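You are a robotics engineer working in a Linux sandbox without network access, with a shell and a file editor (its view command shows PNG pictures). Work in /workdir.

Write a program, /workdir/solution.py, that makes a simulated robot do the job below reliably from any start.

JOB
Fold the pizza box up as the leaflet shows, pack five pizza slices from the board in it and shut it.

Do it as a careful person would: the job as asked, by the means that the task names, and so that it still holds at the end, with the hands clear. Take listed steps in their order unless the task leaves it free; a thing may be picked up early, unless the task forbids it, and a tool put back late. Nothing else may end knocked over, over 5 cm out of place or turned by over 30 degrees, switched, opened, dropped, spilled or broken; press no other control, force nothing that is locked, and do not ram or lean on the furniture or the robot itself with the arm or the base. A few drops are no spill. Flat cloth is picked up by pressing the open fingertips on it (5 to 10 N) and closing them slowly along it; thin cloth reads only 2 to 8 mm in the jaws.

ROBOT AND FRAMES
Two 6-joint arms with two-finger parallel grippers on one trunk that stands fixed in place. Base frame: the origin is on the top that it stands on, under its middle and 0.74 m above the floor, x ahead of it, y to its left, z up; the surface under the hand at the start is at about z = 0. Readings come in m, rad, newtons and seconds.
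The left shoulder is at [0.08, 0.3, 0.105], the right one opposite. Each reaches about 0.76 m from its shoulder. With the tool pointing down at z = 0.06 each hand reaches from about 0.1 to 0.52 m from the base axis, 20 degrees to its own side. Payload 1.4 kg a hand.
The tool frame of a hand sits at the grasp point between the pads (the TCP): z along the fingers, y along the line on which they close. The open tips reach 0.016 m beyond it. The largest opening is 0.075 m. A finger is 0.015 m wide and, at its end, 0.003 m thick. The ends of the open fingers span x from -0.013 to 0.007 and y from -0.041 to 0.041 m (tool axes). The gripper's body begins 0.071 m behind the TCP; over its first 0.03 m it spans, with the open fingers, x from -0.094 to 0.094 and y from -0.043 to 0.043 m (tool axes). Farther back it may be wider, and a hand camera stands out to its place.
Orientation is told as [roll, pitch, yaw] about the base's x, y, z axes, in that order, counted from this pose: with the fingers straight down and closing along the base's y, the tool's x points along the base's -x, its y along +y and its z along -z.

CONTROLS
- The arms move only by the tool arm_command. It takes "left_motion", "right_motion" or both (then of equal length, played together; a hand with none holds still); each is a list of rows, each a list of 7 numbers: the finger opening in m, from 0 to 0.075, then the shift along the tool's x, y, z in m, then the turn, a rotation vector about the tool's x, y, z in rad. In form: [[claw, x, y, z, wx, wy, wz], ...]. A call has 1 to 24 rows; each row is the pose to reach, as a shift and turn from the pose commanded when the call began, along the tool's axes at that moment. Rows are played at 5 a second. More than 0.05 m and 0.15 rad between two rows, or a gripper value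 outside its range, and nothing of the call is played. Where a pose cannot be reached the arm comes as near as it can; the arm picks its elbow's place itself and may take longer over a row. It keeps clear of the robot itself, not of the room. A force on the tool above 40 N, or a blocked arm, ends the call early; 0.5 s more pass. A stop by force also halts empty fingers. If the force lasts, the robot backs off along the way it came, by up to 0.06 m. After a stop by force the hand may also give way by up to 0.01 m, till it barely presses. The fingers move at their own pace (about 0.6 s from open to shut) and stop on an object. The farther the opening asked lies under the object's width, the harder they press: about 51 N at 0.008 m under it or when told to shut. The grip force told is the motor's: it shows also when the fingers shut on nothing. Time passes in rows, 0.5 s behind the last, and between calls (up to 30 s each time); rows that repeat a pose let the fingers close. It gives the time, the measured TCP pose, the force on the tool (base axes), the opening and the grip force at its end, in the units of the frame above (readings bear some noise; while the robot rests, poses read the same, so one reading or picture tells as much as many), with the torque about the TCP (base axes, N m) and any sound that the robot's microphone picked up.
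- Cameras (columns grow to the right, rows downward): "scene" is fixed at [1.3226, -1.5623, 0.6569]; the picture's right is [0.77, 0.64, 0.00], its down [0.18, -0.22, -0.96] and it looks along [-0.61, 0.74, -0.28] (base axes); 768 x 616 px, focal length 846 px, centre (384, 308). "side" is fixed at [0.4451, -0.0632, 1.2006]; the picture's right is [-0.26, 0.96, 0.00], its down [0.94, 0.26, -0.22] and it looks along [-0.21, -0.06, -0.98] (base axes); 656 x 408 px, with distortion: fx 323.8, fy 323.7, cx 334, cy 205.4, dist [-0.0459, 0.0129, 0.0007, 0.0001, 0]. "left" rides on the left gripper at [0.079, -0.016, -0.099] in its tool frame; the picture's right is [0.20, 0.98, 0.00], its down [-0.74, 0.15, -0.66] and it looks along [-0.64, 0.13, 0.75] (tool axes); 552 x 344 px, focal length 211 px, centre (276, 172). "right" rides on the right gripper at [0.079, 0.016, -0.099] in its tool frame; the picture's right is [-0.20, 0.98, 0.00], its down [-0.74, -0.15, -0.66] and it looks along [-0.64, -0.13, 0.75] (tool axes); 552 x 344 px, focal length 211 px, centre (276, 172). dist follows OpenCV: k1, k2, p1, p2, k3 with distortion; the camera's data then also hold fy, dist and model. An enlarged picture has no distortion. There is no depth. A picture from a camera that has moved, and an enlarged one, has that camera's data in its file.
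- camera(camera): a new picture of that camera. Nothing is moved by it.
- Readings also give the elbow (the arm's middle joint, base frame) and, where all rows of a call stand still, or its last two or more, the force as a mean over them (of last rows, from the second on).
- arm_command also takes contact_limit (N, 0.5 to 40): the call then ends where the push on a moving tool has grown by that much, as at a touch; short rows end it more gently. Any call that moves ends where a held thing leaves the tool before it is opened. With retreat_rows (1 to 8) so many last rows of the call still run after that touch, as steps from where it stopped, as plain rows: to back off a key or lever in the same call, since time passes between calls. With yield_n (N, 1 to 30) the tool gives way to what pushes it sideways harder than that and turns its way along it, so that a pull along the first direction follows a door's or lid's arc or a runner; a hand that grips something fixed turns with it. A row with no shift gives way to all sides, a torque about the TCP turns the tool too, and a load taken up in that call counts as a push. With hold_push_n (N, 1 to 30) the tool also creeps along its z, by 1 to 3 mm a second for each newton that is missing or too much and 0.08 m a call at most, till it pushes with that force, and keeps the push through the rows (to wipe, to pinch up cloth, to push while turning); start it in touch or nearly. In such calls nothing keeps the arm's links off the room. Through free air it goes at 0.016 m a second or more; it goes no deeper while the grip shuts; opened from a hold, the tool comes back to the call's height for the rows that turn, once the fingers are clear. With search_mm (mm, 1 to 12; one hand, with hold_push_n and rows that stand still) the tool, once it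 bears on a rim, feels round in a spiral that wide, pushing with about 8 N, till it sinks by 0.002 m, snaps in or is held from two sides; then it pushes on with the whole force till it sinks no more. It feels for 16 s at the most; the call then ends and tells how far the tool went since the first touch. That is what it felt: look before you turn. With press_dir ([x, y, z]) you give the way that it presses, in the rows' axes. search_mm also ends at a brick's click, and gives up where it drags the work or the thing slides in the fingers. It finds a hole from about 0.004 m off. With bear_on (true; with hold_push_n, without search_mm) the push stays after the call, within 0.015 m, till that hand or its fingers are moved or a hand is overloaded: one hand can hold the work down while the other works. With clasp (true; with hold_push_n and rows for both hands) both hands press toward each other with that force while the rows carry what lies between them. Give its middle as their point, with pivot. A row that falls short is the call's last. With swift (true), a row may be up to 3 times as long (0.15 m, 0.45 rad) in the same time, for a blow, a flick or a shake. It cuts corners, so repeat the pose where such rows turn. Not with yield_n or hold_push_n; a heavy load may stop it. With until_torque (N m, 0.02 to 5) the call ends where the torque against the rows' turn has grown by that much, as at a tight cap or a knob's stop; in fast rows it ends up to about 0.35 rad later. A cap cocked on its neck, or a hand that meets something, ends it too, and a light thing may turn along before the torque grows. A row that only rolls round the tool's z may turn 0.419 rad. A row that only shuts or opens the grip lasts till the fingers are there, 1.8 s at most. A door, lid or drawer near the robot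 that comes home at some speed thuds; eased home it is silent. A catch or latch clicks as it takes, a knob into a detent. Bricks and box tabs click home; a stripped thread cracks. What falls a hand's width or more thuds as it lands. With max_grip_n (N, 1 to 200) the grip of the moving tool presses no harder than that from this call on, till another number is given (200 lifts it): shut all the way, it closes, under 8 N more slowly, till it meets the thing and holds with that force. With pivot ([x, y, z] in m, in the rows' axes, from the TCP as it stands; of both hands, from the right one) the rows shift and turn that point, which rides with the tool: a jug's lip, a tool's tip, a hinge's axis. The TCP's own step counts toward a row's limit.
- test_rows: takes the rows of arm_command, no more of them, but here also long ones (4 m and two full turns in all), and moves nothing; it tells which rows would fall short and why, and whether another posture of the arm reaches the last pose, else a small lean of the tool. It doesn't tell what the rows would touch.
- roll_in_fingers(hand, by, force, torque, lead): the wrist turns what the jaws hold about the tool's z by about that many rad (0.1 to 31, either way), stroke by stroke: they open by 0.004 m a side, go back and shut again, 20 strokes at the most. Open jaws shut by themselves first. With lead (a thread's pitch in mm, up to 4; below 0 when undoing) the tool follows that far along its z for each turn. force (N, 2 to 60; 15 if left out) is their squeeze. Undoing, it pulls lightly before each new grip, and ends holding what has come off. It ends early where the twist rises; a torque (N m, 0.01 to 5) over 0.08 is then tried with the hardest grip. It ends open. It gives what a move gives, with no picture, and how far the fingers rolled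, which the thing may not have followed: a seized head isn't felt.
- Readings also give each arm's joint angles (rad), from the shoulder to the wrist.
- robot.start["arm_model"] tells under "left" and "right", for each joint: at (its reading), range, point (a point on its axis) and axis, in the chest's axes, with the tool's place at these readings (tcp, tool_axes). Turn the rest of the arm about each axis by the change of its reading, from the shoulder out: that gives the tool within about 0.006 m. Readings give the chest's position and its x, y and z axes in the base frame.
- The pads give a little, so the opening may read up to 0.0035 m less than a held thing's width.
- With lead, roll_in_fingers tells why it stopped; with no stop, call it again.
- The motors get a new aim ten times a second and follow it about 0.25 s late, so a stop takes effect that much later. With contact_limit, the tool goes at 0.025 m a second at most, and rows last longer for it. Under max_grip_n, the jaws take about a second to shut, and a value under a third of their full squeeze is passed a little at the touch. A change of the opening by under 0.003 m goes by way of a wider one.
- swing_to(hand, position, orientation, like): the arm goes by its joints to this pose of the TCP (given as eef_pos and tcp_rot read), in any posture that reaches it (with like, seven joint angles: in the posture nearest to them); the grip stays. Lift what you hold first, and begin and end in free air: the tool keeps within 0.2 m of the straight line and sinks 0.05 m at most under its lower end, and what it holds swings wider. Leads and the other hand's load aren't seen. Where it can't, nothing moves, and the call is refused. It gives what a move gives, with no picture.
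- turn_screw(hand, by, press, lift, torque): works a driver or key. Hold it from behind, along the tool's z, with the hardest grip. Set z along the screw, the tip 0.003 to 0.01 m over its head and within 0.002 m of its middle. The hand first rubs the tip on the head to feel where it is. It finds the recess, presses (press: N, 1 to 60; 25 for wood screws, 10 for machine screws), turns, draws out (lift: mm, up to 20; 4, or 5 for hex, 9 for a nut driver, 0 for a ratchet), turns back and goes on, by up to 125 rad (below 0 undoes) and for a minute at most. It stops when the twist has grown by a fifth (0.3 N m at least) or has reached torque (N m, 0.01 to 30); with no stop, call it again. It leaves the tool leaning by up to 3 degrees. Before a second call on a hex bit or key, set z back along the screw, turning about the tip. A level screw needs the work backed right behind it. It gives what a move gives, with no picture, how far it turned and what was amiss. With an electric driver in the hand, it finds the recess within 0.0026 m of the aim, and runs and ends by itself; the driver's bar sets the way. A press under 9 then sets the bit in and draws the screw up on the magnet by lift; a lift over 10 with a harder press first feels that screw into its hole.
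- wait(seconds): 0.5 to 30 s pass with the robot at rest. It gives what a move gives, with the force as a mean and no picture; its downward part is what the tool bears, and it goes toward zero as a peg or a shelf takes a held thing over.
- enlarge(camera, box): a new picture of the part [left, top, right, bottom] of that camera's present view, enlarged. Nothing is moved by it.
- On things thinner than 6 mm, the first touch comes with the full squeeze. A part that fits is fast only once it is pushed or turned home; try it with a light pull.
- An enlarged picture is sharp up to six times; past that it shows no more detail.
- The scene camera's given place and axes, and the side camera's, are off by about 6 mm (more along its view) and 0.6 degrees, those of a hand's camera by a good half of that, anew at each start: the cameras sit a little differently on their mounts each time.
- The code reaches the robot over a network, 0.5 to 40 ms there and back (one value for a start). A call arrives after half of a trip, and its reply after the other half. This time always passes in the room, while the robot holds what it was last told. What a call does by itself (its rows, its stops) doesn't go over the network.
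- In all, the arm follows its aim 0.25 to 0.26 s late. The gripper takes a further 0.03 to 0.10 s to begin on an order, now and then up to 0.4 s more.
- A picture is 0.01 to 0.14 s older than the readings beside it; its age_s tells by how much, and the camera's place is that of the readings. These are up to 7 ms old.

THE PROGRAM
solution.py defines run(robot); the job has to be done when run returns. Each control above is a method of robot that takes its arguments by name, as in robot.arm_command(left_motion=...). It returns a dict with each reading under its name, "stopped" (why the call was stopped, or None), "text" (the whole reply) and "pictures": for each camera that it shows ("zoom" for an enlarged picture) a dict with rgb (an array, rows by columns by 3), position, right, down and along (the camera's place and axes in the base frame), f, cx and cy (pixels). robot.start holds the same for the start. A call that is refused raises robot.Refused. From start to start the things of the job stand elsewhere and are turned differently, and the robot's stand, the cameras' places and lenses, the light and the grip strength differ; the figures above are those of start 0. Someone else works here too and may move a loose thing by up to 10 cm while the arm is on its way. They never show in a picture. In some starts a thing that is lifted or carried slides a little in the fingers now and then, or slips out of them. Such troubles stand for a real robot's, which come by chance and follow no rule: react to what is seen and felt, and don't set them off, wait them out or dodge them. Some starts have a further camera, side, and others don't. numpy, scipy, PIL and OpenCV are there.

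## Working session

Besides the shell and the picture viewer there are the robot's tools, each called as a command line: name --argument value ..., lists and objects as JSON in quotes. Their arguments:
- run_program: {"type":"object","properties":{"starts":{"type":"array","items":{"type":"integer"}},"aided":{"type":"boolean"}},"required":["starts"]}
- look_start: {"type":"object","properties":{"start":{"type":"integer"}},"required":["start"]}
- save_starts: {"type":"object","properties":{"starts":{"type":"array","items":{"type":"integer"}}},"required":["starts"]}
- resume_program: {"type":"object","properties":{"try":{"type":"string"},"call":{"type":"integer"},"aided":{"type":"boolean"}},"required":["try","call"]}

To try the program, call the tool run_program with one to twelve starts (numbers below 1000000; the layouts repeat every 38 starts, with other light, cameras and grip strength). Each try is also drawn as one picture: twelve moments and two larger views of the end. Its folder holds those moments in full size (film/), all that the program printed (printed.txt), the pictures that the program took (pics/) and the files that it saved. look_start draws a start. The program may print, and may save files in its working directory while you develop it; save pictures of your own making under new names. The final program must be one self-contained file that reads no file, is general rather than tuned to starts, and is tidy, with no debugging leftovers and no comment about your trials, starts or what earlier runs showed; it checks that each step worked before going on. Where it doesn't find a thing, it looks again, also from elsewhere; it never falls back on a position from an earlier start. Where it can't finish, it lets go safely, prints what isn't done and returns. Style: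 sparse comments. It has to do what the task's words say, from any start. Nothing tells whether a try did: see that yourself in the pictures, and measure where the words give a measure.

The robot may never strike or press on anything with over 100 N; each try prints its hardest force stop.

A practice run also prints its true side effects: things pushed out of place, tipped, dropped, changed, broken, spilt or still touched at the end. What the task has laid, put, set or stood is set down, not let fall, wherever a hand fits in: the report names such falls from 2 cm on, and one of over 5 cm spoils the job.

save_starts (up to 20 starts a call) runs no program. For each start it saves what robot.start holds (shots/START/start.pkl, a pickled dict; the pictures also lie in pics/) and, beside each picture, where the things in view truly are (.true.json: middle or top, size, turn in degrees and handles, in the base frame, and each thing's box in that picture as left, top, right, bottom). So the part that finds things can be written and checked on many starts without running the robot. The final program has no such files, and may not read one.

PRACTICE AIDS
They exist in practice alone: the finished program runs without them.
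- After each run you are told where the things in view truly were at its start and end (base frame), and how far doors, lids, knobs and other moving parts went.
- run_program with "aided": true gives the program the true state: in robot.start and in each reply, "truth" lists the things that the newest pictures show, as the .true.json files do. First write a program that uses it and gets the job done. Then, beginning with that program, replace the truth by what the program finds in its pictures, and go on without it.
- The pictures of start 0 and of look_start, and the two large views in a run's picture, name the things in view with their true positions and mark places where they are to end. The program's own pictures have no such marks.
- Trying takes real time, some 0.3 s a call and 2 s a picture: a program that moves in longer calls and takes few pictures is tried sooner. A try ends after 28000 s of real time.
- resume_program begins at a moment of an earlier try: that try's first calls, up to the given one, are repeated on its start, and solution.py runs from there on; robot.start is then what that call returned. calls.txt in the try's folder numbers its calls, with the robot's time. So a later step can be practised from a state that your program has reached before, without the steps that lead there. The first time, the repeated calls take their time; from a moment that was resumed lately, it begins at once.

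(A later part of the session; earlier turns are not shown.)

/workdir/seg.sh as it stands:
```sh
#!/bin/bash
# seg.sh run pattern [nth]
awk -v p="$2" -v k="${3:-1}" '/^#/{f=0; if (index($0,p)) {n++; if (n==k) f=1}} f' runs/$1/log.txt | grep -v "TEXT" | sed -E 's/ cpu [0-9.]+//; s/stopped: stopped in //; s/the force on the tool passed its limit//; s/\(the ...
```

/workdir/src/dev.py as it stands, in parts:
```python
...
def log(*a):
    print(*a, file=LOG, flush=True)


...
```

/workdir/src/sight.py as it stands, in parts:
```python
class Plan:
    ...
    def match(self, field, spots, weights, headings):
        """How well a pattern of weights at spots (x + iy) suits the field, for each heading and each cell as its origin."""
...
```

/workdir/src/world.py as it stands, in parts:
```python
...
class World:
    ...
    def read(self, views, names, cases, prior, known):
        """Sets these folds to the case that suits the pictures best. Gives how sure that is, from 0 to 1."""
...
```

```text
truly, at the start (base frame, m): pizza box middle [0.254, 0.164, 0.002], turned 95.0 degrees; pizza slice middle [0.116, 0.543, 0.022], turned 65.0 degrees; pizza box inside top [0.253, 0.164, 0.003], turned 95.0 degrees; pizza slice middle [0.242, 0.465, 0.022], turned 71.0 degrees; pizza slice middle [0.297, 0.609, 0.022], turned 70.0 degrees; pizza slice middle [0.149, 0.62, 0.022], turned 72.0 degrees; pizza slice middle [0.272, 0.536, 0.022], turned 67.0 degrees; board middle [0.203, 0.563, 0.006], turned 69.0 degrees; pizza box right back ear middle [0.139, 0.306, 0.002], turned to 0.0 degrees (shut 90.0, open 0.0); pizza box right lid wing middle [0.038, 0.287, 0.002], turned to 0.0 degrees (shut 90.0, open 0.0); pizza box left front ear middle [0.371, 0.022, 0.002], turned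 to -0.0 degrees (shut 90.0, open 0.0); pizza box left side middle [0.267, 0.013, 0.002], turned to 0.0 degrees (shut 90.0, open 0.0); pizza box right side middle [0.242, 0.314, 0.002], turned to 0.0 degrees (shut 90.0, open 0.0); pizza box left back ear middle [0.164, 0.005, 0.002], turned to 0.0 degrees (shut 90.0, open 0.0); pizza box right front ear middle [0.347, 0.323, 0.002], turned to -0.0 degrees (shut 90.0, open 0.0)
truly, at the end (base frame, m): pizza box middle [0.316, 0.161, 0.002], turned -142.0 degrees; pizza slice middle [0.383, 0.222, 0.013], turned 38.0 degrees; pizza box inside top [0.317, 0.16, 0.003], turned -142.0 degrees; pizza slice middle [0.353, 0.188, 0.013], turned 38.0 degrees; pizza slice middle [0.318, 0.167, 0.013], turned 38.0 degrees; pizza slice middle [0.286, 0.137, 0.013], turned 38.0 degrees; pizza slice middle [0.245, 0.11, 0.013], turned 39.0 degrees; pizza box wall top middle [0.269, 0.221, 0.051], turned to 84.0 degrees (shut 90.0, open 0.0); pizza box inner wall middle [0.272, 0.218, 0.027], turned to 95.1 degrees (shut 90.0, open 0.0); pizza box front wall middle [0.267, 0.224, 0.026], turned to 89.4 degrees (shut 90.0, open 0.0); pizza box left front ear middle [0.346, 0.281, 0.026], turned to 89.6 degrees (shut 90.0, open 0.0); pizza box right front ear middle [0.193, 0.161, 0.027], turned to 89.6 degrees (shut 90.0, open 0.0); pizza box left side middle [0.416, 0.24, 0.026], turned to 89.5 degrees (shut 90.0, open 0.0); pizza box right side middle [0.217, 0.083, 0.026], turned to 89.1 degrees (shut 90.0, open 0.0); pizza box right lid wing middle [0.272, 0.017, 0.111], turned to 84.7 degrees (shut 90.0, open 0.0); pizza box lid middle [0.381, 0.079, 0.11], turned to 51.1 degrees (shut 90.0, open 0.0)
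truly, parts that move: pizza box right back ear turns from 90 (shut) to 0 (open) degrees: 0 at the start, -9.3 to 160.1 on the way, 85.8 at the end; pizza box right lid wing turns from 90 (shut) to 0 (open) degrees: 0 at the start, 0 to 171.4 on the way, 84.7 at the end; pizza box left front ear turns from 90 (shut) to 0 (open) degrees: -0 at the start, -8.4 to 154.7 on the way, 89.6 at the end; pizza box left side turns from 90 (shut) to 0 (open) degrees: 0 at the start, 0 to 139.8 on the way, 89.5 at the end; pizza box right side turns from 90 (shut) to 0 (open) degrees: 0 at the start, 0 to 140.3 on the way, 89.1 at the end; pizza box left back ear turns from 90 (shut) to 0 (open) degrees: 0 at the start, -8.6 to 159.8 on the way, 86.9 at the end; pizza box right front ear turns from 90 (shut) to 0 (open) degrees: -0 at the start, -9 to 148.6 on the way, 89.6 at the end; pizza box front wall turns from 90 (shut) to 0 (open) degrees: -0 at the start, -0.2 to 90.6 on the way, 89.4 at the end
Not done: OUT OF TIME; 5 of 5 slices are packed.

start 51: the program ran to its end; ended at 165 s after 98 calls; force stops 0; side effects: none; picture: runs/048_start51/film.png
truly, at the start (base frame, m): pizza box middle [0.469, -0.261, 0.002], turned 80.0 degrees; pizza slice middle [0.432, -0.02, 0.022], turned 91.0 degrees; pizza box inside top [0.468, -0.261, 0.003], turned 80.0 degrees; pizza slice middle [0.287, 0.011, 0.022], turned 85.0 degrees; pizza slice middle [0.291, 0.093, 0.022], turned 92.0 degrees; pizza slice middle [0.434, 0.134, 0.022], turned 90.0 degrees; pizza slice middle [0.436, 0.057, 0.022], turned 87.0 degrees; pizza box back wall middle [0.367, -0.244, 0.002], turned to -0.0 degrees (shut 90.0, open 0.0); pizza box left back ear middle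 [0.342, -0.393, 0.002], turned to 0.0 degrees (shut 90.0, open 0.0); pizza box left side middle [0.444, -0.41, 0.002], turned to 0.0 degrees (shut 90.0, open 0.0); pizza box lid middle [0.27, -0.228, 0.002], turned to -0.0 degrees (shut 90.0, open 0.0); pizza box left lid wing middle [0.243, -0.366, 0.002], turned to 0.0 degrees (shut 90.0, open 0.0); pizza box front wall middle [0.572, -0.279, 0.002], turned to -0.0 degrees (shut 90.0, open 0.0); pizza box left front ear middle [0.548, -0.428, 0.002], turned to -0.0 degrees (shut 90.0, open 0.0); pizza box wall top middle [0.599, -0.283, 0.002], turned to -0.0 degrees (shut 90.0, open 0.0); pizza box right back ear middle [0.393, -0.095, 0.002], turned to 0.0 degrees (shut 90.0, open 0.0)
truly, at the end (base frame, m): pizza box middle [0.47, -0.221, 0.002], turned 86.0 degrees; pizza slice middle [0.43, -0.001, 0.022], turned 90.0 degrees; pizza box inside top [0.468, -0.221, 0.003], turned 86.0 degrees; pizza slice middle [0.285, 0.029, 0.022], turned 85.0 degrees; pizza slice middle [0.289, 0.112, 0.022], turned 92.0 degrees; pizza slice middle [0.432, 0.153, 0.022], turned 89.0 degrees; pizza slice middle [0.434, 0.076, 0.022], turned 86.0 degrees; pizza box left side middle [0.46, -0.351, 0.026], turned to 81.4 degrees (shut 90.0, open 0.0); pizza box left back ear middle [0.357, -0.343, 0.026], turned to 0.6 degrees (shut 90.0, open 0.0); pizza box left front ear middle [0.565, -0.359, 0.026], turned to 0.3 degrees (shut 90.0, open 0.0); pizza box back wall middle [0.367, -0.213, 0.002], turned to 0.0 degrees (shut 90.0, open 0.0); pizza box left lid wing middle [0.255, -0.346, 0.002], turned to 0.1 degrees (shut 90.0, open 0.0); board middle [0.359, 0.078, 0.006], turned 89.0 degrees; pizza box front wall middle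 [0.574, -0.229, 0.002], turned to 0.3 degrees (shut 90.0, open 0.0); pizza box lid middle [0.268, -0.206, 0.002], turned to -0.0 degrees (shut 90.0, open 0.0); pizza box wall top middle [0.601, -0.231, 0.002], turned to -0.0 degrees (shut 90.0, open 0.0)
truly, parts that move: pizza box back wall turns from 90 (shut) to 0 (open) degrees: -0 at the start, -0 to 0.2 on the way, 0 at the end; pizza box left back ear turns from 90 (shut) to 0 (open) degrees: 0 at the start, -11.2 to 0.6 on the way, 0.6 at the end; pizza box left side turns from 90 (shut) to 0 (open) degrees: 0 at the start, 0 to 139.6 on the way, 81.4 at the end; pizza box lid turns from 90 (shut) to 0 (open) degrees: -0 at the start, -0.1 to -0 on the way, -0 at the end; pizza box left lid wing turns from 90 (shut) to 0 (open) degrees: 0 at the start, 0 to 0.1 on the way, 0.1 at the end; pizza box front wall turns from 90 (shut) to 0 (open) degrees: -0 at the start, -0 to 0.4 on the way, 0.3 at the end; pizza box left front ear turns from 90 (shut) to 0 (open) degrees: -0 at the start, -11.1 to 0.3 on the way, 0.3 at the end; pizza box wall top turns from 90 (shut) to 0 (open) degrees: -0 at the start, -0 to -0 on the way, -0 at the end
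Not done: the step "pry side+" did not succeed; 0 of 5 slices are packed.

start 53: the program ran to its end; ended at 1506 s after 761 calls; force stops 4, the hardest at 47 N; side effects: pizza box lid is still touched; picture: runs/048_start53/film.png
truly, at the start (base frame, m): pizza box middle [0.339, -0.239, 0.002], turned 78.0 degrees; pizza slice middle [0.331, 0.037, 0.022], turned 4.0 degrees; pizza box inside top [0.337, -0.239, 0.003], turned 78.0 degrees; pizza slice middle [0.407, 0.049, 0.022], turned 7.0 degrees; pizza slice middle [0.254, 0.03, 0.022], turned 8.0 degrees; pizza slice middle [0.265, 0.178, 0.022], turned 2.0 degrees; pizza slice middle [0.348, 0.185, 0.022], turned 9.0 degrees; pizza box front wall middle [0.441, -0.261, 0.002], turned to -0.0 degrees (shut 90.0, open 0.0); pizza box wall top middle [0.468, -0.266, 0.002], turned to 0.0 degrees (shut 90.0, open 0.0); pizza box inner wall middle [0.494, -0.272, 0.002], turned to 0.0 degrees (shut 90.0, open 0.0); pizza box left front ear middle [0.41, -0.409, 0.002], turned to -0.0 degrees (shut 90.0, open 0.0); pizza box left side middle [0.308, -0.387, 0.002], turned to 0.0 degrees (shut 90.0, open 0.0); pizza box back wall middle [0.237, -0.218, 0.002], turned to 0.0 degrees (shut 90.0, open 0.0); board middle [0.323, 0.111, 0.006], turned 6.0 degrees; pizza box right front ear middle [0.473, -0.113, 0.002], turned to -0.0 degrees (shut 90.0, open 0.0); pizza box left back ear middle [0.207, -0.365, 0.002], turned to 0.0 degrees (shut 90.0, open 0.0)
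truly, at the end (base frame, m): pizza box middle [0.444, -0.243, 0.002], turned -174.0 degrees; pizza slice middle [0.536, -0.225, 0.013], turned -176.0 degrees; pizza slice middle [0.49, -0.239, 0.013], turned -174.0 degrees; pizza slice middle [0.448, -0.244, 0.013], turned 6.0 degrees; pizza slice middle [0.402, -0.253, 0.013], turned 6.0 degrees; pizza slice middle [0.358, -0.246, 0.013], turned 6.0 degrees; pizza box lid flap middle [0.443, -0.242, 0.183], turned to -6.7 degrees (shut 90.0, open 0.0); pizza box lid middle [0.449, -0.296, 0.106], turned to 58.4 degrees (shut 90.0, open 0.0); pizza box left lid wing middle [0.566, -0.267, 0.098], turned to 96.3 degrees (shut 90.0, open 0.0); pizza box wall top middle [0.436, -0.168, 0.051], turned to 86.6 degrees (shut 90.0, open 0.0); pizza box inner wall middle [0.437, -0.171, 0.027], turned to 92.6 degrees (shut 90.0, open 0.0); pizza box front wall middle [0.436, -0.164, 0.026], turned to 89.4 degrees (shut 90.0, open 0.0); pizza box right front ear middle [0.34, -0.177, 0.025], turned to 89.6 degrees (shut 90.0, open 0.0); pizza box right lid wing middle [0.325, -0.291, 0.098], turned to 89.6 degrees (shut 90.0, open 0.0); pizza box left side middle [0.569, -0.231, 0.026], turned to 91.6 degrees (shut 90.0, open 0.0); pizza box left front ear middle [0.532, -0.158, 0.025], turned to 89.6 degrees (shut 90.0, open 0.0)
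truly, parts that move: pizza box front wall turns from 90 (shut) to 0 (open) degrees: -0 at the start, -0.2 to 90.6 on the way, 89.4 at the end; pizza box wall top turns from 90 (shut) to 0 (open) degrees: 0 at the start, 0 to 95.6 on the way, 86.6 at the end; pizza box inner wall turns from 90 (shut) to 0 (open) degrees: 0 at the start, -0.8 to 101.5 on the way, 92.6 at the end; pizza box left front ear turns from 90 (shut) to 0 (open) degrees: -0 at the start, -6.6 to 154.7 on the way, 89.6 at the end; pizza box left side turns from 90 (shut) to 0 (open) degrees: 0 at the start, 0 to 138.9 on the way, 91.6 at the end; pizza box back wall turns from 90 (shut) to 0 (open) degrees: 0 at the start, -1.3 to 54 on the way, 48 at the end; pizza box right front ear turns from 90 (shut) to 0 (open) degrees: -0 at the start, -17 to 154.7 on the way, 89.6 at the end; pizza box left back ear turns from 90 (shut) to 0 (open) degrees: 0 at the start, -6.8 to 160.1 on the way, 117.7 at the end
Not done: OUT OF TIME; 5 of 5 slices are packed.

start 54: the program ran to its end; ended at 1501 s after 718 calls; force stops 2, the hardest at 40 N; side effects: none; picture: runs/048_start54/film.png
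truly, at the start (base frame, m): pizza box middle [0.199, 0.074, 0.002], turned 149.0 degrees; pizza slice middle [0.55, 0.313, 0.022], turned -12.0 degrees; pizza box inside top [0.198, 0.072, 0.003], turned 149.0 degrees; pizza slice middle [0.474, 0.327, 0.022], turned -15.0 degrees; pizza slice middle [0.54, 0.461, 0.022], turned -10.0 degrees; pizza slice middle [0.46, 0.482, 0.022], turned -17.0 degrees; pizza slice middle [0.399, 0.346, 0.022], turned -11.0 degrees; pizza box left lid wing middle [0.212, -0.175, 0.002], turned to 0.0 degrees (shut 90.0, open 0.0); pizza box left back ear middle [0.274, -0.093, 0.002], turned to 0.0 degrees (shut 90.0, open 0.0); pizza box right front ear middle [0.125, 0.242, 0.002], turned to -0.0 degrees (shut 90.0, open 0.0); pizza box left side middle [0.328, -0.005, 0.002], turned to 0.0 degrees (shut 90.0, open 0.0); pizza box inner wall middle [0.282, 0.209, 0.002], turned to -0.0 degrees (shut 90.0, open 0.0); board middle [0.491, 0.4, 0.006], turned -13.0 degrees; pizza box wall top middle [0.267, 0.186, 0.002], turned to -0.0 degrees (shut 90.0, open 0.0); pizza box lid middle [0.093, -0.099, 0.002], turned to 0.0 degrees (shut 90.0, open 0.0); pizza box lid flap middle [0.044, -0.179, 0.002], turned to 0.0 degrees (shut 90.0, open 0.0)
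truly, at the end (base frame, m): pizza box middle [0.223, 0.097, 0.002], turned -125.0 degrees; pizza slice middle [0.27, 0.164, 0.013], turned -125.0 degrees; pizza box inside top [0.225, 0.096, 0.003], turned -125.0 degrees; pizza slice middle [0.253, 0.124, 0.013], turned -126.0 degrees; pizza slice middle [0.226, 0.091, 0.013], turned -126.0 degrees; pizza slice middle [0.202, 0.057, 0.013], turned -126.0 degrees; pizza slice middle [0.172, 0.024, 0.013], turned -126.0 degrees; pizza box lid flap middle [0.319, 0.031, 0.203], turned to -3.7 degrees (shut 90.0, open 0.0); pizza box lid middle [0.318, 0.031, 0.109], turned to 47.4 degrees (shut 90.0, open 0.0); pizza box right lid wing middle [0.233, -0.06, 0.112], turned to 85.6 degrees (shut 90.0, open 0.0); pizza box left lid wing middle [0.372, 0.142, 0.112], turned to 92.0 degrees (shut 90.0, open 0.0); pizza box back wall middle [0.303, 0.042, 0.018], turned to 42.6 degrees (shut 90.0, open 0.0); pizza box right back ear middle [0.23, -0.029, 0.027], turned to 87.0 degrees (shut 90.0, open 0.0); pizza box left back ear middle [0.343, 0.135, 0.026], turned to 87.6 degrees (shut 90.0, open 0.0); pizza box wall top middle [0.161, 0.14, 0.051], turned to 84.1 degrees (shut 90.0, open 0.0); pizza box inner wall middle [0.164, 0.138, 0.027], turned to 95.0 degrees (shut 90.0, open 0.0)
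truly, parts that move: pizza box left lid wing turns from 90 (shut) to 0 (open) degrees: 0 at the start, 0 to 167.3 on the way, 92 at the end; pizza box left back ear turns from 90 (shut) to 0 (open) degrees: 0 at the start, -12.6 to 160.5 on the way, 87.6 at the end; pizza box right front ear turns from 90 (shut) to 0 (open) degrees: -0 at the start, -9 to 154 on the way, 89.6 at the end; pizza box left side turns from 90 (shut) to 0 (open) degrees: 0 at the start, 0 to 141.9 on the way, 89.6 at the end; pizza box inner wall turns from 90 (shut) to 0 (open) degrees: -0 at the start, -0.2 to 109.4 on the way, 95 at the end; pizza box wall top turns from 90 (shut) to 0 (open) degrees: -0 at the start, -0 to 96.9 on the way, 84.1 at the end; pizza box lid turns from 90 (shut) to 0 (open) degrees: 0 at the start, -0.9 to 94.9 on the way, 47.4 at the end; pizza box lid flap turns from 90 (shut) to 0 (open) degrees: 0 at the start, -63.4 to 112.2 on the way, -3.7 at the end
Not done: OUT OF TIME; 5 of 5 slices are packed.

start 55: the program ran to its end; ended at 1529 s after 808 calls; force stops 5, the hardest at 49 N; side effects: none; picture: runs/048_start55/film.png
truly, at the start (base frame, m): pizza box middle [0.322, -0.333, 0.002], turned 74.0 degrees; pizza slice middle [0.271, 0.13, 0.022], turned -99.0 degrees; pizza box inside top [0.321, -0.332, 0.003], turned 74.0 degrees; pizza slice middle [0.283, 0.206, 0.022], turned -95.0 degrees; pizza slice middle [0.424, 0.161, 0.022], turned -101.0 degrees; pizza slice middle [0.412, 0.079, 0.022], turned -94.0 degrees; pizza slice middle [0.266, 0.053, 0.022], turned -96.0 degrees; pizza box front wall middle [0.422, -0.361, 0.002], turned to -0.0 degrees (shut 90.0, open 0.0); pizza box wall top middle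 [0.449, -0.368, 0.002], turned to -0.0 degrees (shut 90.0, open 0.0); pizza box right front ear middle [0.464, -0.216, 0.002], turned to -0.0 degrees (shut 90.0, open 0.0); pizza box inner wall middle [0.475, -0.376, 0.002], turned to -0.0 degrees (shut 90.0, open 0.0); pizza box right side middle [0.363, -0.187, 0.002], turned to 0.0 degrees (shut 90.0, open 0.0); board middle [0.346, 0.12, 0.006], turned -97.0 degrees; pizza box back wall middle [0.222, -0.304, 0.002], turned to -0.0 degrees (shut 90.0, open 0.0); pizza box right back ear middle [0.264, -0.159, 0.002], turned to 0.0 degrees (shut 90.0, open 0.0); pizza box left front ear middle [0.382, -0.506, 0.002], turned to -0.0 degrees (shut 90.0, open 0.0)
truly, at the end (base frame, m): pizza box middle [0.33, -0.19, 0.002], turned -149.0 degrees; pizza slice middle [0.399, -0.135, 0.013], turned 31.0 degrees; pizza box inside top [0.331, -0.192, 0.003], turned -149.0 degrees; pizza slice middle [0.368, -0.166, 0.013], turned 30.0 degrees; pizza slice middle [0.331, -0.188, 0.013], turned 30.0 degrees; pizza slice middle [0.295, -0.21, 0.013], turned 31.0 degrees; pizza slice middle [0.251, -0.225, 0.013], turned -150.0 degrees; pizza box lid flap middle [0.291, -0.126, 0.105], turned to -20.2 degrees (shut 90.0, open 0.0); pizza box wall top middle [0.291, -0.125, 0.051], turned to 83.6 degrees (shut 90.0, open 0.0); pizza box front wall middle [0.289, -0.122, 0.026], turned to 89.5 degrees (shut 90.0, open 0.0); pizza box inner wall middle [0.293, -0.128, 0.027], turned to 95.5 degrees (shut 90.0, open 0.0); pizza box right front ear middle [0.208, -0.175, 0.025], turned to 89.6 degrees (shut 90.0, open 0.0); pizza box left front ear middle [0.374, -0.076, 0.025], turned to 89.6 degrees (shut 90.0, open 0.0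); pizza box right back ear middle [0.284, -0.306, 0.025], turned to 89.4 degrees (shut 90.0, open 0.0); pizza box lid middle [0.336, -0.2, 0.072], turned to 77.6 degrees (shut 90.0, open 0.0); pizza box right lid wing middle [0.227, -0.256, 0.055], turned to 89.4 degrees (shut 90.0, open 0.0)
truly, parts that move: pizza box front wall turns from 90 (shut) to 0 (open) degrees: -0 at the start, -1.7 to 90.5 on the way, 89.5 at the end; pizza box wall top turns from 90 (shut) to 0 (open) degrees: -0 at the start, -0.3 to 96.8 on the way, 83.6 at the end; pizza box right front ear turns from 90 (shut) to 0 (open) degrees: -0 at the start, -10.9 to 155.3 on the way, 89.6 at the end; pizza box inner wall turns from 90 (shut) to 0 (open) degrees: -0 at the start, -0.1 to 110.5 on the way, 95.5 at the end; pizza box right side turns from 90 (shut) to 0 (open) degrees: 0 at the start, 0 to 141.1 on the way, 91.3 at the end; pizza box back wall turns from 90 (shut) to 0 (open) degrees: -0 at the start, -1 to 85.8 on the way, 85.8 at the end; pizza box right back ear turns from 90 (shut) to 0 (open) degrees: 0 at the start, -11.1 to 159.2 on the way, 89.4 at the end; pizza box left front ear turns from 90 (shut) to 0 (open) degrees: -0 at the start, -10.4 to 159.1 on the way, 89.6 at the end
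Not done: OUT OF TIME; 5 of 5 slices are packed.

start 56: the program ran to its end; ended at 1502 s after 687 calls; force stops 1, the hardest at 50 N; side effects: none; picture: runs/048_start56/film.png
truly, at the start (base frame, m): pizza box middle [0.278, -0.02, 0.002], turned 16.0 degrees; pizza slice middle [0.462, 0.351, 0.022], turned 115.0 degrees; pizza box inside top [0.278, -0.018, 0.003], turned 16.0 degrees; pizza slice middle [0.637, 0.303, 0.022], turned 114.0 degrees; pizza slice middle [0.61, 0.375, 0.022], turned 110.0 degrees; pizza slice middle [0.577, 0.445, 0.022], turned 113.0 degrees; pizza slice middle [0.491, 0.273, 0.022], turned 108.0 degrees; pizza box inner wall middle [0.323, -0.172, 0.002], turned to -0.0 degrees (shut 90.0, open 0.0); pizza box wall top middle [0.315, -0.146, 0.002], turned to -0.0 degrees (shut 90.0, open 0.0); pizza box front wall middle [0.307, -0.119, 0.002], turned to -0.0 degrees (shut 90.0, open 0.0); pizza box right front ear middle [0.453, -0.078, 0.002], turned to -0.0 degrees (shut 90.0, open 0.0); pizza box lid flap middle [0.195, 0.265, 0.002], turned to 0.0 degrees (shut 90.0, open 0.0); pizza box left front ear middle [0.163, -0.163, 0.002], turned to -0.0 degrees (shut 90.0, open 0.0); pizza box right side middle [0.423, 0.023, 0.002], turned to 0.0 degrees (shut 90.0, open 0.0); pizza box left side middle [0.133, -0.062, 0.002], turned to 0.0 degrees (shut 90.0, open 0.0); pizza box lid middle [0.221, 0.174, 0.002], turned to 0.0 degrees (shut 90.0, open 0.0)
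truly, at the end (base frame, m): pizza box middle [0.256, 0.048, 0.002], turned -149.0 degrees; pizza slice middle [0.328, 0.09, 0.013], turned 31.0 degrees; pizza box inside top [0.257, 0.046, 0.003], turned -149.0 degrees; pizza slice middle [0.293, 0.067, 0.013], turned 31.0 degrees; pizza slice middle [0.257, 0.046, 0.013], turned 31.0 degrees; pizza slice middle [0.221, 0.023, 0.013], turned 31.0 degrees; pizza slice middle [0.183, 0.005, 0.013], turned 31.0 degrees; pizza box wall top middle [0.217, 0.113, 0.051], turned to 85.4 degrees (shut 90.0, open 0.0); pizza box lid flap middle [0.289, -0.007, 0.2], turned to 22.3 degrees (shut 90.0, open 0.0); pizza box front wall middle [0.216, 0.116, 0.026], turned to 89.4 degrees (shut 90.0, open 0.0); pizza box inner wall middle [0.219, 0.11, 0.027], turned to 93.7 degrees (shut 90.0, open 0.0); pizza box left front ear middle [0.301, 0.163, 0.026], turned to 89.6 degrees (shut 90.0, open 0.0); pizza box right lid wing middle [0.189, -0.078, 0.11], turned to 90.8 degrees (shut 90.0, open 0.0); pizza box right front ear middle [0.134, 0.063, 0.026], turned to 89.6 degrees (shut 90.0, open 0.0); pizza box lid middle [0.303, -0.032, 0.112], turned to 52.8 degrees (shut 90.0, open 0.0); pizza box right side middle [0.147, -0.017, 0.026], turned to 89.6 degrees (shut 90.0, open 0.0)
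truly, parts that move: pizza box inner wall turns from 90 (shut) to 0 (open) degrees: -0 at the start, -0.1 to 111.1 on the way, 93.7 at the end; pizza box wall top turns from 90 (shut) to 0 (open) degrees: -0 at the start, -0 to 94.3 on the way, 85.4 at the end; pizza box front wall turns from 90 (shut) to 0 (open) degrees: -0 at the start, -0.2 to 90.6 on the way, 89.4 at the end; pizza box right front ear turns from 90 (shut) to 0 (open) degrees: -0 at the start, -9 to 154.7 on the way, 89.6 at the end; pizza box lid flap turns from 90 (shut) to 0 (open) degrees: 0 at the start, -0.2 to 123.6 on the way, 22.3 at the end; pizza box left front ear turns from 90 (shut) to 0 (open) degrees: -0 at the start, -9.7 to 154.4 on the way, 89.6 at the end; pizza box right side turns from 90 (shut) to 0 (open) degrees: 0 at the start, 0 to 139.8 on the way, 89.6 at the end; pizza box left side turns from 90 (shut) to 0 (open) degrees: 0 at the start, 0 to 140.6 on the way, 89.5 at the end
Not done: OUT OF TIME; 5 of 5 slices are packed.
```

```bash
cd /workdir && for s in 42 46 47 48 54 56; do echo "== $s"; grep -A1 "press', 'flap" runs/048_start$s/log.txt | head -1; grep -E "look.* flap=" runs/048_start$s/log.txt | head -2 | cut -c1-100;  ./seg.sh 048_start$s "shut" 1 | sed -n '2,22p' | grep -v study | cut -c1-110; done
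```

```text
== 42
# ('press', 'flap') right cost 0.3 call 369 t=758 cpu 198
   look 311,-235,81 err 5,3,-0 -> flap=20 
   look 310,-234,81 err 5,2,-0 -> flap=47 
  hold l tip=88,29,28 w=0 e=1,1,-1 F=-1,2,1 g=41 
   check 1 moved 5,-1,0 err 8,2,0
  r tip=-253,-45,44 w=75 e=-1,0,1 F=-1,1,1 g=0 
  r tip=14,-44,171 w=75 e=0,1,1 F=1,-2,3 g=0 box=305,-166,2 -265 t0 lid=22
  r tip=63,-42,106 w=75 e=1,1,1 F=-1,-0,2 g=0 box=305,-167,2 -265 t0 lid=66
  r tip=61,-44,104 w=75 e=0,1,0 F=-0,-1,0 g=0 box=307,-175,2 -264 t0 flap=87 lid=74
  r tip=63,-43,97 w=75 e=0,1,0 F=-0,-1,3 g=0 flap=80 lid=77
  r tip=63,-43,96 w=75 e=0,1,0 F=0,-0,1 g=0 box=309,-180,2 -264 t0 lid=79
  r tip=64,-43,93 w=75 e=-0,1,0 F=-2,-3,15 g=0 
  r tip=62,-47,102 w=75 e=0,1,-0 F=-1,1,-1 g=0 
  r tip=62,-46,103 w=75 e=0,1,-0 F=-1,-0,-1 g=0 flap=71 lid=75
  r tip=61,-47,103 w=75 e=0,1,-0 F=-0,-1,-1 g=0 box=310,-182,2 -263 t0 flap=80
  r tip=63,-45,97 w=75 e=0,1,0 F=1,0,3 g=0 flap=72 lid=78
  r tip=63,-45,97 w=75 e=0,1,0 F=1,-0,1 g=0 box=311,-185,2 -263 t0 lid=81
  r tip=64,-42,88 w=75 e=-0,1,0 F=1,-0,3 g=0 flap=68
  r tip=64,-42,88 w=75 e=-0,1,0 F=0,0,2 g=0 
  r tip=66,-42,65 w=74 e=-0,1,0 F=-1,0,24 g=0 flap=3 inner=92 lid=89 rim=87
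  r tip=69,-46,74 w=75 e=0,0,0 F=-2,-1,0 g=0 flap=25 lid=86
  r tip=62,-50,104 w=75 e=0,-0,-0 F=1,0,-1 g=0 lid=76
   sees_shut False [192, 0] lid 76 true [15, 76, 25] err 6,2,-0
  r tip=63,-50,103 w=75 e=0,0,-0 F=3,2,1 g=0 
== 46
# ('press', 'flap') right cost 0.3 call 418 t=891 cpu 258
   look 247,-206,95 err -1,-1,-0 -> flap=5 
   look 239,-186,96 err -2,0,0 -> flap=33 
  hold l tip=86,-21,28 w=0 e=1,0,-1 F=-4,4,0 g=39 
   check 1 moved 2,-2,0 err -0,-2,-0
  r tip=-243,61,58 w=75 e=-0,1,0 F=-1,-1,1 g=0 
  r tip=13,64,164 w=75 e=1,1,1 F=-2,-1,4 g=0 box=338,-219,2 74 t0 lid=24
  r tip=60,61,101 w=75 e=0,1,1 F=-0,-1,3 g=0 lid=68
  r tip=60,61,101 w=75 e=0,1,0 F=-1,-1,1 g=0 box=334,-230,2 73 t0 flap=72 lid=76
  r tip=63,61,93 w=75 e=0,1,0 F=0,-1,3 g=0 box=334,-231,2 73 t0 flap=66 lid=77
  r tip=63,61,92 w=75 e=0,2,0 F=0,-1,1 g=0 flap=62 lid=84
  r tip=62,66,83 w=75 e=-0,3,1 F=1,-1,2 g=0 
  r tip=62,66,83 w=75 e=-0,3,1 F=-1,-1,2 g=0 flap=59
  r tip=62,67,59 w=74 e=-0,3,-0 F=-5,-2,25 g=0 flap=-35 inner=90 lid=91 rim=89
  r tip=68,56,72 w=75 e=0,1,-0 F=-1,-0,-1 g=0 box=338,-230,2 72 t0 flap=-6 lid=89
  r tip=61,53,104 w=75 e=0,-0,-1 F=0,-0,-2 g=0 flap=-1 lid=75
   sees_shut False [138, 0] lid 76 true [20, 75, -1] err -1,-1,-0
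  r tip=59,60,104 w=75 e=1,0,-0 F=-0,0,1 g=0 flap=1
  r tip=59,60,104 w=75 e=1,0,-0 F=1,1,1 g=0 
  r tip=56,61,102 w=75 e=0,1,-0 F=0,-1,2 g=0 box=332,-240,2 68 t0 
  r tip=59,62,94 w=75 e=0,0,-0 F=-1,-1,1 g=0 flap=-12 lid=79
  r tip=59,62,94 w=75 e=-0,1,-0 F=-1,-2,0 g=0 
  r tip=61,62,86 w=75 e=-0,0,0 F=1,-2,4 g=0 flap=-24 lid=83
  r tip=61,63,86 w=75 e=-0,1,0 F=1,-1,2 g=0 flap=-6
== 47
# ('press', 'flap') right cost 0.3 call 428 t=807 cpu 206
   look 291,-230,94 err 9,2,-1 -> flap=17 rim=88 
   look 290,-227,95 err 9,3,-0 -> flap=43 heel-=87 inner=93 
  hold l tip=87,53,29 w=0 e=0,0,-0 F=-1,3,-0 g=39 
   check 1 moved 2,1,0 err 10,2,-0
  r tip=-254,-65,41 w=75 e=-0,0,1 F=-0,-1,-0 g=0 
  r tip=16,-63,169 w=75 e=1,1,1 F=0,-2,2 g=0 box=277,-201,2 -268 t0 lid=21
  r tip=63,-63,103 w=75 e=1,2,1 F=0,0,3 g=0 box=277,-202,2 -267 t0 lid=66
  r tip=61,-64,102 w=75 e=1,1,1 F=1,-0,2 g=0 box=279,-209,2 -265 t0 flap=85 lid=74
  r tip=63,-63,94 w=75 e=0,1,1 F=-1,-2,2 g=0 flap=76 lid=77
  r tip=63,-63,94 w=75 e=0,1,1 F=0,-1,1 g=0 box=280,-213,2 -264 t0 lid=79
  r tip=63,-61,88 w=75 e=0,2,1 F=-2,-2,16 g=0 flap=74
  r tip=61,-66,100 w=75 e=0,1,0 F=1,0,-1 g=0 
  r tip=61,-66,100 w=75 e=0,1,0 F=0,-0,-1 g=0 flap=72 lid=75
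  r tip=60,-66,100 w=75 e=0,1,0 F=-0,-0,-1 g=0 box=280,-214,2 -264 t0 flap=78
  r tip=63,-64,95 w=75 e=1,1,1 F=1,1,2 g=0 flap=72 lid=78
  r tip=63,-64,94 w=75 e=0,1,0 F=0,0,0 g=0 box=281,-217,2 -263 t0 lid=81
  r tip=63,-61,85 w=75 e=0,2,0 F=-1,-0,2 g=0 flap=66
  r tip=63,-61,85 w=75 e=0,2,0 F=-0,0,2 g=0 
  r tip=66,-59,62 w=75 e=0,2,0 F=-7,-3,26 g=0 box=281,-217,1 -263 t0 flap=-2 lid=89
  r tip=68,-67,73 w=75 e=1,0,0 F=-2,-1,0 g=0 box=282,-217,2 -263 t0 flap=19 lid=87
  r tip=61,-72,104 w=75 e=0,-1,-0 F=0,1,-1 g=0 lid=74
   sees_shut False [83, 0] lid 64 true [15, 74, 19] err 9,2,-0
  r tip=51,-73,103 w=75 e=0,-0,-0 F=-0,1,0 g=0 
== 48
# ('press', 'flap') left cost 0.3 call 401 t=798 cpu 203
   look 198,-117,-121 err -13,4,-0 -> flap=7 inner=98 wing-=89 
   look 195,-126,-121 err -11,4,-0 -> flap=38 
  hold r tip=87,49,28 w=0 e=-1,-0,0 F=1,0,0 g=43 
   check 1 moved -1,2,0 err -12,3,-0
  l tip=-252,-51,47 w=75 e=1,-0,-1 F=1,0,1 g=0 
  l tip=10,-52,169 w=75 e=-1,0,-1 F=-1,4,1 g=0 box=237,-92,2 -101 t0 lid=22
  l tip=61,-51,106 w=75 e=-1,1,-1 F=-0,1,3 g=0 lid=65
  l tip=60,-50,104 w=75 e=-0,0,-0 F=-0,1,1 g=0 box=238,-85,2 -99 t0 flap=87 lid=73
  l tip=61,-50,97 w=75 e=0,0,-0 F=2,2,3 g=0 box=238,-84,2 -98 t0 flap=79 lid=76
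  l tip=62,-49,97 w=75 e=-0,-0,-0 F=1,1,1 g=0 box=238,-80,2 -98 t0 lid=79
  l tip=62,-50,91 w=75 e=0,-0,-0 F=3,-0,12 g=0 
  l tip=63,-49,89 w=75 e=0,-0,-0 F=-1,0,2 g=0 flap=70
  l tip=67,-49,64 w=74 e=-0,-0,-0 F=1,1,20 g=0 flap=9 lid=88
  l tip=68,-49,75 w=75 e=-0,0,-0 F=-0,3,-0 g=0 flap=30 lid=84
  l tip=61,-49,103 w=75 e=-0,0,0 F=1,-2,-1 g=0 lid=74
   sees_shut False [8, 0] lid 69 true [16, 74, 30] err -5,5,-2
  l tip=61,-56,103 w=75 e=-0,0,0 F=-1,0,-0 g=0 
  l tip=61,-56,103 w=75 e=-0,0,0 F=-1,1,0 g=0 
  l tip=60,-56,104 w=75 e=0,0,0 F=-2,3,-2 g=0 box=237,-67,2 -93 t0 flap=56
  l tip=62,-57,96 w=75 e=0,0,-0 F=-0,0,2 g=0 flap=44 lid=78
  l tip=63,-57,96 w=75 e=-0,0,-0 F=-0,-0,0 g=0 flap=50 lid=81
  l tip=62,-57,88 w=75 e=0,0,-0 F=-0,1,2 g=0 flap=47
  l tip=63,-57,88 w=75 e=0,0,-0 F=-1,0,2 g=0 flap=44
== 54
# ('press', 'flap') left cost 0.3 call 380 t=823 cpu 222
   look 284,168,77 err 1,1,-0 -> flap=4 
   look 291,190,77 err 1,1,-0 -> flap=37 
  hold l tip=85,48,31 w=0 e=0,-0,1 F=-2,1,1 g=41 
   check 1 moved -1,4,0 err 3,2,0
  r tip=-250,-11,51 w=75 e=-0,-0,0 F=0,0,2 g=0 
  r tip=15,-10,169 w=75 e=-0,1,1 F=3,-1,1 g=0 box=240,85,2 -220 t0 lid=27
  r tip=62,-9,104 w=75 e=-0,1,1 F=-2,-1,1 g=0 lid=68
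  r tip=61,-10,103 w=75 e=-1,1,1 F=0,-1,0 g=0 box=245,81,2 -219 t0 flap=72 lid=75
  r tip=65,-8,95 w=75 e=-1,1,1 F=-1,-0,1 g=0 flap=65
  r tip=65,-8,95 w=75 e=-1,1,1 F=-0,-1,0 g=0 lid=83
  r tip=65,-4,85 w=75 e=-2,2,1 F=0,-1,1 g=0 
  r tip=65,-4,85 w=75 e=-2,2,1 F=-1,-1,2 g=0 
  r tip=67,-3,61 w=74 e=-2,2,-0 F=-1,-4,24 g=0 flap=7 inner=95 lid=88 rim=84
  r tip=68,-11,73 w=75 e=-0,1,-0 F=-1,-3,1 g=0 box=245,82,2 -219 t0 flap=26
  r tip=61,-17,103 w=75 e=1,-0,-0 F=-2,-1,-1 g=0 lid=76
   sees_shut False [0, 0] lid 67 true [17, 76, 26] err -0,2,-3
  r tip=61,-15,103 w=75 e=0,0,-0 F=-1,-0,0 g=0 
  r tip=61,-15,103 w=75 e=0,0,-0 F=-1,-2,1 g=0 
  r tip=61,-13,102 w=75 e=-0,0,-0 F=-1,-2,0 g=0 box=256,75,2 -217 t0 flap=43 lid=78
  r tip=63,-9,92 w=75 e=-1,1,0 F=-0,-1,0 g=0 flap=40 lid=81
  r tip=63,-9,92 w=75 e=-1,1,0 F=-1,-1,0 g=0 lid=83
  r tip=64,-7,84 w=75 e=-2,1,0 F=1,-0,2 g=0 
  r tip=64,-7,84 w=75 e=-2,1,0 F=1,-0,3 g=0 
== 56
# ('press', 'flap') left cost 0.3 call 422 t=1009 cpu 337
   look 268,165,78 err -2,-5,-0 -> flap=6 inner=98 rim=81 
   look 266,167,79 err -2,-3,-0 -> flap=37 
  hold l tip=86,-49,32 w=0 e=-0,0,-1 F=-1,1,1 g=41 
   check 1 moved -2,2,0 err -3,-3,0
  r tip=-251,23,53 w=75 e=-1,-2,1 F=0,-0,2 g=0 
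  r tip=9,34,156 w=75 e=-1,-2,2 F=2,-4,6 g=0 box=242,67,2 -229 t0 flap=69 lid=24
   row 7 (right hand):  at 50 N 
   sees_shut False [0, 93] lid 48 true [39, 32, 69] err 3,0,7
   look 244,60,129 err -2,-3,0 -> back=37 flap=64 lid=14 rim=84 
```

```bash
cd /workdir && for s in 39 42 45 46 47 48 49 51 53 54 55 56; do echo -n "$s: "; tail -1 runs/048_start$s/log.txt; done; python3 - <<'EOF'
import re,glob
for f in sorted(glob.glob('/workdir/runs/04[5-8]_start*/log.txt')):
    L=open(f).read().split('\n')
    idx=[i for i,l in enumerate(L) if l.startswith("# ('shut'")]
    if not idx: continue
    tr=[(i,int(m[1])) for i,l in enumerate(L[:idx[0]]) if re.match(r'  [lr] tip',l) for m in [re.search(r' flap=(-?\d+)',l)] if m]
    est=[int(m[1]) for l in L[:idx[0]] if 'look' in l for m in [re.search(r' flap=(-?\d+)',l)] if m]
    seq=[]
    for l in L[idx[0]:idx[0]+16]:
        if l.startswith('#') and seq: break
        if re.match(r'  [lr] tip',l):
            b=re.search(r'box=(-?\d+),(-?\d+)',l); fl=re.search(r' flap=(-?\d+)',l); ld=re.search(r' lid=(-?\d+)',l); F=re.search(r'F=\S+,(-?\d+) ',l); z=re.search(r'tip=\S+,(\d+)',l)
            seq.append(f"z{z[1]}"+(f" b{b[1]},{b[2]}" if b else '')+(f" f{fl[1]}" if fl else '')+(f" l{ld[1]}" if ld else '')+(f" F{F[1]}" if int(F[1])>8 else ''))
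    print(f.split('/')[-2],'true',[t for _,t in tr][-3:],'est',est[-3:],'|',' | '.join(seq[1:9]))
EOF
```

```text
39: real 2480 sim 1351 cpu 346
42: real 2962 sim 1503 cpu 438
45: real 3066 sim 1518 cpu 509
46: real 2993 sim 1509 cpu 467
47: real 2729 sim 1274 cpu 418
48: real 2649 sim 1356 cpu 354
49: real 3154 sim 1500 cpu 485
51: real 731 sim 164 cpu 238
53: real 3038 sim 1506 cpu 457
54: real 2910 sim 1501 cpu 415
55: real 3118 sim 1529 cpu 511
56: real 3039 sim 1502 cpu 474
045_start39 true [66, 152, 81] est [] | z140 b342,-81 l26 | z90 l69 | z90 f109 | z75 b342,-82 l79 | z75 f96 | z53 f91 l90 F21 | z64 | z111
045_start41 true [43, 160, 86] est [] | z151 l27 | z98 b339,17 l70 | z98 f112 l75 | z84 b340,12 f109 l82 | z84 f92 | z54 f87 l94 F21 | z73 l91 | z118
045_start43 true [58, 123, 66] est [] | z155 b384,-7 l14
045_start49 true [46, 152, 82] est [] | z157 | z99 | z99 | z84 | z84 | z48 | z74 | z120
045_start52 true [47, 119, 62] est [] | z154 b241,44 f60 l20 F16
045_start77 true [124, 65, 61] est [] | z143 b296,-132 l36
045_start90 true [63, 141, 75] est [] | z153 b230,46 f73 l22 F13
046_start2 true [69, 147, 79] est [66, 69, 80] | z149 b280,-161 l18
046_start3 true [40, 154, 81] est [41, 80, 83] | z146 b262,64 f79 l17
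047_start0 true [67, 157, 93] est [95, 90, 93] | z167 b305,-154 l24 | z106 b304,-155 l66 | z105 b305,-155 f112 | z94 f101 l71 F22 | z89 b302,-140 f74 l79
047_start10 true [42, 148, 86] est [16, 40, 86] | z167 b271,-110 l19 | z106 l62 | z106 b271,-109 f110 | z95 b275,-105 f94 l70 F18 | z89 b274,-106 f69 l74 | z64 b274,-106 f10 l88 F21 | z74 b274,-106 f36 l85 | z117 l64
047_start12 true [42, 152, 88] est [87, 90, 87] | z165 b310,-181 l25 | z102 l69 | z101 f114 l75 | z84 b310,-186 f110 l83 | z84 f92 | z58 b309,-186 f89 l93 F21 | z73 b310,-186 l90 | z119 l66
047_start14 true [39, 159, 95] est [8, 38, 94] | z167 b235,-84 l24 | z105 l66 | z105 f111 | z94 b236,-84 f100 l71 F21 | z92 b232,-70 f28 l78 | z65 b233,-71 f9 l88 F24 | z75 b233,-71 f35 | z118 f38 l64
047_start17 true [41, 156, 90] est [90, 93, 90] | z165 b273,-163 l25 | z104 b273,-164 l67 | z104 f116 l71 | z87 f120 l81 | z86 b273,-165 f92 | z59 l92 F18 | z75 f90 l88 | z121 l65
047_start19 true [64, 159, 95] est [62, 93, 96] | z167 b300,-175 l27 | z105 b300,-176 l67 | z104 f115 | z87 f117 l81 | z87 f95 | z58 b299,-177 l95 F15 | z74 b300,-177 l89 | z119 l67
047_start2 true [77, 75, 73] est [77, 70, 74] | z165 b321,-198 l26 | z102 l68 | z101 b322,-202 f103 l72 | z86 b323,-204 f95 l80 | z86 | z58 f86 l94 F21 | z74 | z120
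047_start3 true [43, 157, 91] est [46, 92, 89] | z166 b270,70 l26 | z103 b270,70 l68 | z102 f113 l71 | z85 b271,66 f106 l82 | z84 f93 | z57 b271,65 l92 F18 | z73 b271,66 f91 l88 | z120 l67
047_start44 true [37, 155, 92] est [5, 36, 93] | z168 b282,60 l24 | z105 b282,59 l66 | z104 f116 l68 | z87 b283,57 l80 | z87 f92 | z58 f91 l94 F13 | z75 b284,57 l88 | z119 l66
047_start5 true [36, 157, 90] est [5, 36, 90] | z165 b249,-29 l26 | z102 b249,-28 l68 | z102 f116 l74 | z84 b252,-23 f111 l83 | z84 f92 | z58 l92 F22 | z73 b253,-23 f90 l89 | z119 l67
048_start39 true [46, 154, 79] est [79, 73, 77] | z162 b259,-126 l24 | z102 b259,-127 l68 | z101 b261,-131 f94 l75 | z95 b262,-132 f92 l78 | z94 b263,-134 l80 | z86 l83 | z85 | z59 f86 l94 F19
048_start42 true [71, 66, 64] est [70, 64, 61] | z171 b305,-166 l22 | z106 b305,-167 l66 | z104 b307,-175 f87 l74 | z97 f80 l77 | z96 b309,-180 l79 | z93 F15 | z102 | z103 f71 l75
048_start45 true [50, 144, 74] est [4, 29, 72] | z166 b390,-55 l24 | z103 b391,-55 l68 | z102 b392,-62 f86 l75 | z95 b393,-63 f79 l78 | z94 b394,-67 | z91 b394,-67 f77 F21 | z100 b394,-68 f74 l80 | z100 l77
048_start46 true [35, 114, 65] est [33, 65, 68] | z164 b338,-219 l24 | z101 l68 | z101 b334,-230 f72 l76 | z93 b334,-231 f66 l77 | z92 f62 l84 | z83 | z83 f59 | z59 f-35 l91 F25
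048_start47 true [66, 62, 60] est [70, 66, 61] | z169 b277,-201 l21 | z103 b277,-202 l66 | z102 b279,-209 f85 l74 | z94 f76 l77 | z94 b280,-213 l79 | z88 f74 F16 | z100 | z100 f72 l75
048_start48 true [39, 121, 69] est [38, 69, 71] | z169 b237,-92 l22 | z106 l65 | z104 b238,-85 f87 l73 | z97 b238,-84 f79 l76 | z97 b238,-80 l79 | z91 F12 | z89 f70 | z64 f9 l88 F20
048_start49 true [38, 116, 66] est [40, 65, 68] | z167 b345,-22 l24 | z103 b345,-23 l68 | z102 b349,-31 f76 l75 | z95 f68 l78 | z94 b350,-33 l82 | z85 b350,-34 f64 | z85 | z63 b350,-33 f6 l88 F25
048_start53 true [68, 65, 63] est [34, 67, 62] | z170 b314,-153 l24 | z104 b314,-153 l67 | z104 b317,-164 f79 l75 | z96 f70 l78 | z96 b317,-166 l81 | z88 f68 | z88 | z64 f3 l89 F25
048_start54 true [35, 112, 64] est [4, 37, 63] | z169 b240,85 l27 | z104 l68 | z103 b245,81 f72 l75 | z95 f65 | z95 l83 | z85 | z85 | z61 f7 l88 F24
048_start55 true [68, 64, 62] est [35, 68, 62] | z171 b299,-175 l26 | z106 b300,-174 l67 | z105 b303,-182 f81 l75 | z97 f72 l78 | z97 b304,-186 l81 | z88 f68 | z88 | z65 f8 l88 F22
048_start56 true [36, 124, 71] est [6, 37, 71] | z156 b242,67 f69 l24
```

```bash
cd /workdir && ./seg.sh 048_start39 "shut" 1 | grep -v study | cut -c1-110 | head -40; grep -n "^#\|SNAG" runs/048_start51/log.txt | cut -c1-100 | head -30; grep -n "^#\|SNAG\|in box" runs/048_start39/log.txt | sed -n '/pack0/,$p' | cut -c1-170
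```

```text
# ('shut', 'lid') right cost 1.1 call 666 t=1285
  hold l tip=87,26,25 w=0 e=1,1,-0 F=-0,1,0 g=41 
   check 1 moved 2,0,-0 err 3,1,1
  r tip=-247,-66,59 w=75 e=-1,0,0 F=-0,-0,1 g=0 
  r tip=12,-63,162 w=75 e=0,1,1 F=2,-3,3 g=1 box=259,-126,2 -256 t0 lid=24
  r tip=61,-63,102 w=75 e=0,2,1 F=0,0,2 g=0 box=259,-127,2 -256 t0 lid=68
  r tip=61,-64,101 w=75 e=0,1,1 F=0,0,2 g=0 box=261,-131,2 -255 t0 flap=94 lid=75
  r tip=63,-63,95 w=75 e=0,1,1 F=1,-1,3 g=0 box=262,-132,2 -255 t0 flap=92 lid=78
  r tip=63,-63,94 w=75 e=0,2,1 F=1,-1,3 g=0 box=263,-134,2 -255 t0 lid=80
  r tip=65,-62,86 w=75 e=-0,2,0 F=2,-2,4 g=0 lid=83
  r tip=65,-62,85 w=75 e=-0,2,0 F=1,-0,2 g=0 
  r tip=66,-59,59 w=74 e=-1,3,0 F=-2,-2,19 g=0 flap=86 lid=94
  r tip=69,-70,72 w=74 e=1,0,-0 F=0,1,-2 g=0 
  r tip=60,-71,102 w=74 e=0,-0,-0 F=-0,0,-1 g=0 
   sees_shut True [301, 926] lid 93 true [20, 94, 86] err 2,-0,0
  r tip=46,-79,134 w=74 e=1,-1,-1 F=-0,0,-0 g=0 
   sees_shut True [0, 906] lid 93 true [20, 94, 86] err 2,-1,0
DONE
real 2480 sim 1351
6:# ('pry', 'side-') right cost 0.0 call 44 t=90 cpu 23
15:# ('pry', 'side-') right cost 0.0 call 57 t=104 cpu 27
24:# ('press', 'side-') right cost 1.1 call 68 t=118 cpu 30
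33:# ('flatten', 'side-') right cost 0.0 call 78 t=136 cpu 31
40:# ('flatten', 'side-') right cost 0.0 call 88 t=150 cpu 33
47:# ('drag', 'box') for ('pry', 'side+') call 98 t=164 cpu 34
48:SNAG no place for the box
49:# ('drag', 'box') for ('pry', 'side+') call 98 t=164 cpu 69
50:SNAG no place for the box
51:# ('drag', 'box') for ('pry', 'side+') call 98 t=164 cpu 91
52:SNAG no place for the box
53:# ('drag', 'box') for ('pry', 'side+') call 98 t=164 cpu 113
54:SNAG no place for the box
55:# ('drag', 'box') for ('pry', 'side+') call 98 t=164 cpu 134
56:SNAG no place for the box
57:# ('drag', 'box') for ('pry', 'side+') call 98 t=164 cpu 154
58:SNAG no place for the box
59:# ('drag', 'box') for ('pry', 'side+') call 98 t=164 cpu 175
60:SNAG no place for the box
61:# ('drag', 'box') for ('pry', 'side+') call 98 t=164 cpu 194
62:SNAG no place for the box
63:# ('drag', 'box') for ('pry', 'side+') call 98 t=164 cpu 216
64:SNAG no place for the box
364:# ('pack0', 'slice') right cost 0.7 call 555 t=1079 cpu 299
369:   in box ['0,-88,90'] ['1,-89,13,90']
370:# ('pack1', 'slice') right cost 0.7 call 567 t=1105 cpu 301
371:SNAG no slice in the fingers
375:# ('pack1', 'slice') left cost 0.4 call 584 t=1131 cpu 311
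378:SNAG stopped in row 3 (left hand): the held thing left the tool; the commanded pose is now the measured one
382:# ('pack1', 'slice') left cost 0.7 call 601 t=1159 cpu 316
387:   in box ['-1,-92,91', '-6,-44,92'] ['0,-90,13,90', '-5,-44,13,90']
389:# ('pack2', 'slice') right cost 0.0 call 624 t=1199 cpu 322
394:   in box ['-2,-89,92', '-4,1,90', '-7,-43,91'] ['0,-90,13,90', '-5,-44,13,90', '-1,-1,13,90']
395:# ('pack3', 'slice') left cost 0.4 call 638 t=1231 cpu 324
400:   in box ['-0,-87,91', '-4,40,90', '-5,-41,92', '-2,-1,91'] ['0,-90,13,90', '-5,-44,13,90', '-1,-2,13,91', '-4,41,13,91']
401:# ('pack4', 'slice') left cost 0.5 call 651 t=1258 cpu 326
406:   in box ['-4,36,89', '-0,-90,89', '-2,-7,91', '-5,-50,93'] ['1,-91,13,90', '-6,-46,13,90', '-1,-4,13,90', '-4,38,13,90', '-7,86,8,91']
407:   in box ['-5,34,89', '-2,-93,90', '-4,-8,90', '-7,-50,92'] ['1,-91,13,90', '-6,-46,13,90', '-1,-4,13,90', '-4,38,13,90', '-7,86,8,91']
408:   in box ['-1,-91,90', '-5,35,89', '-3,-6,91', '-6,-47,90'] ['1,-91,13,90', '-6,-46,13,90', '-1,-4,13,90', '-4,38,13,90', '-7,86,8,91']
409:# ('shut', 'lid') right cost 1.1 call 666 t=1285 cpu 337
```

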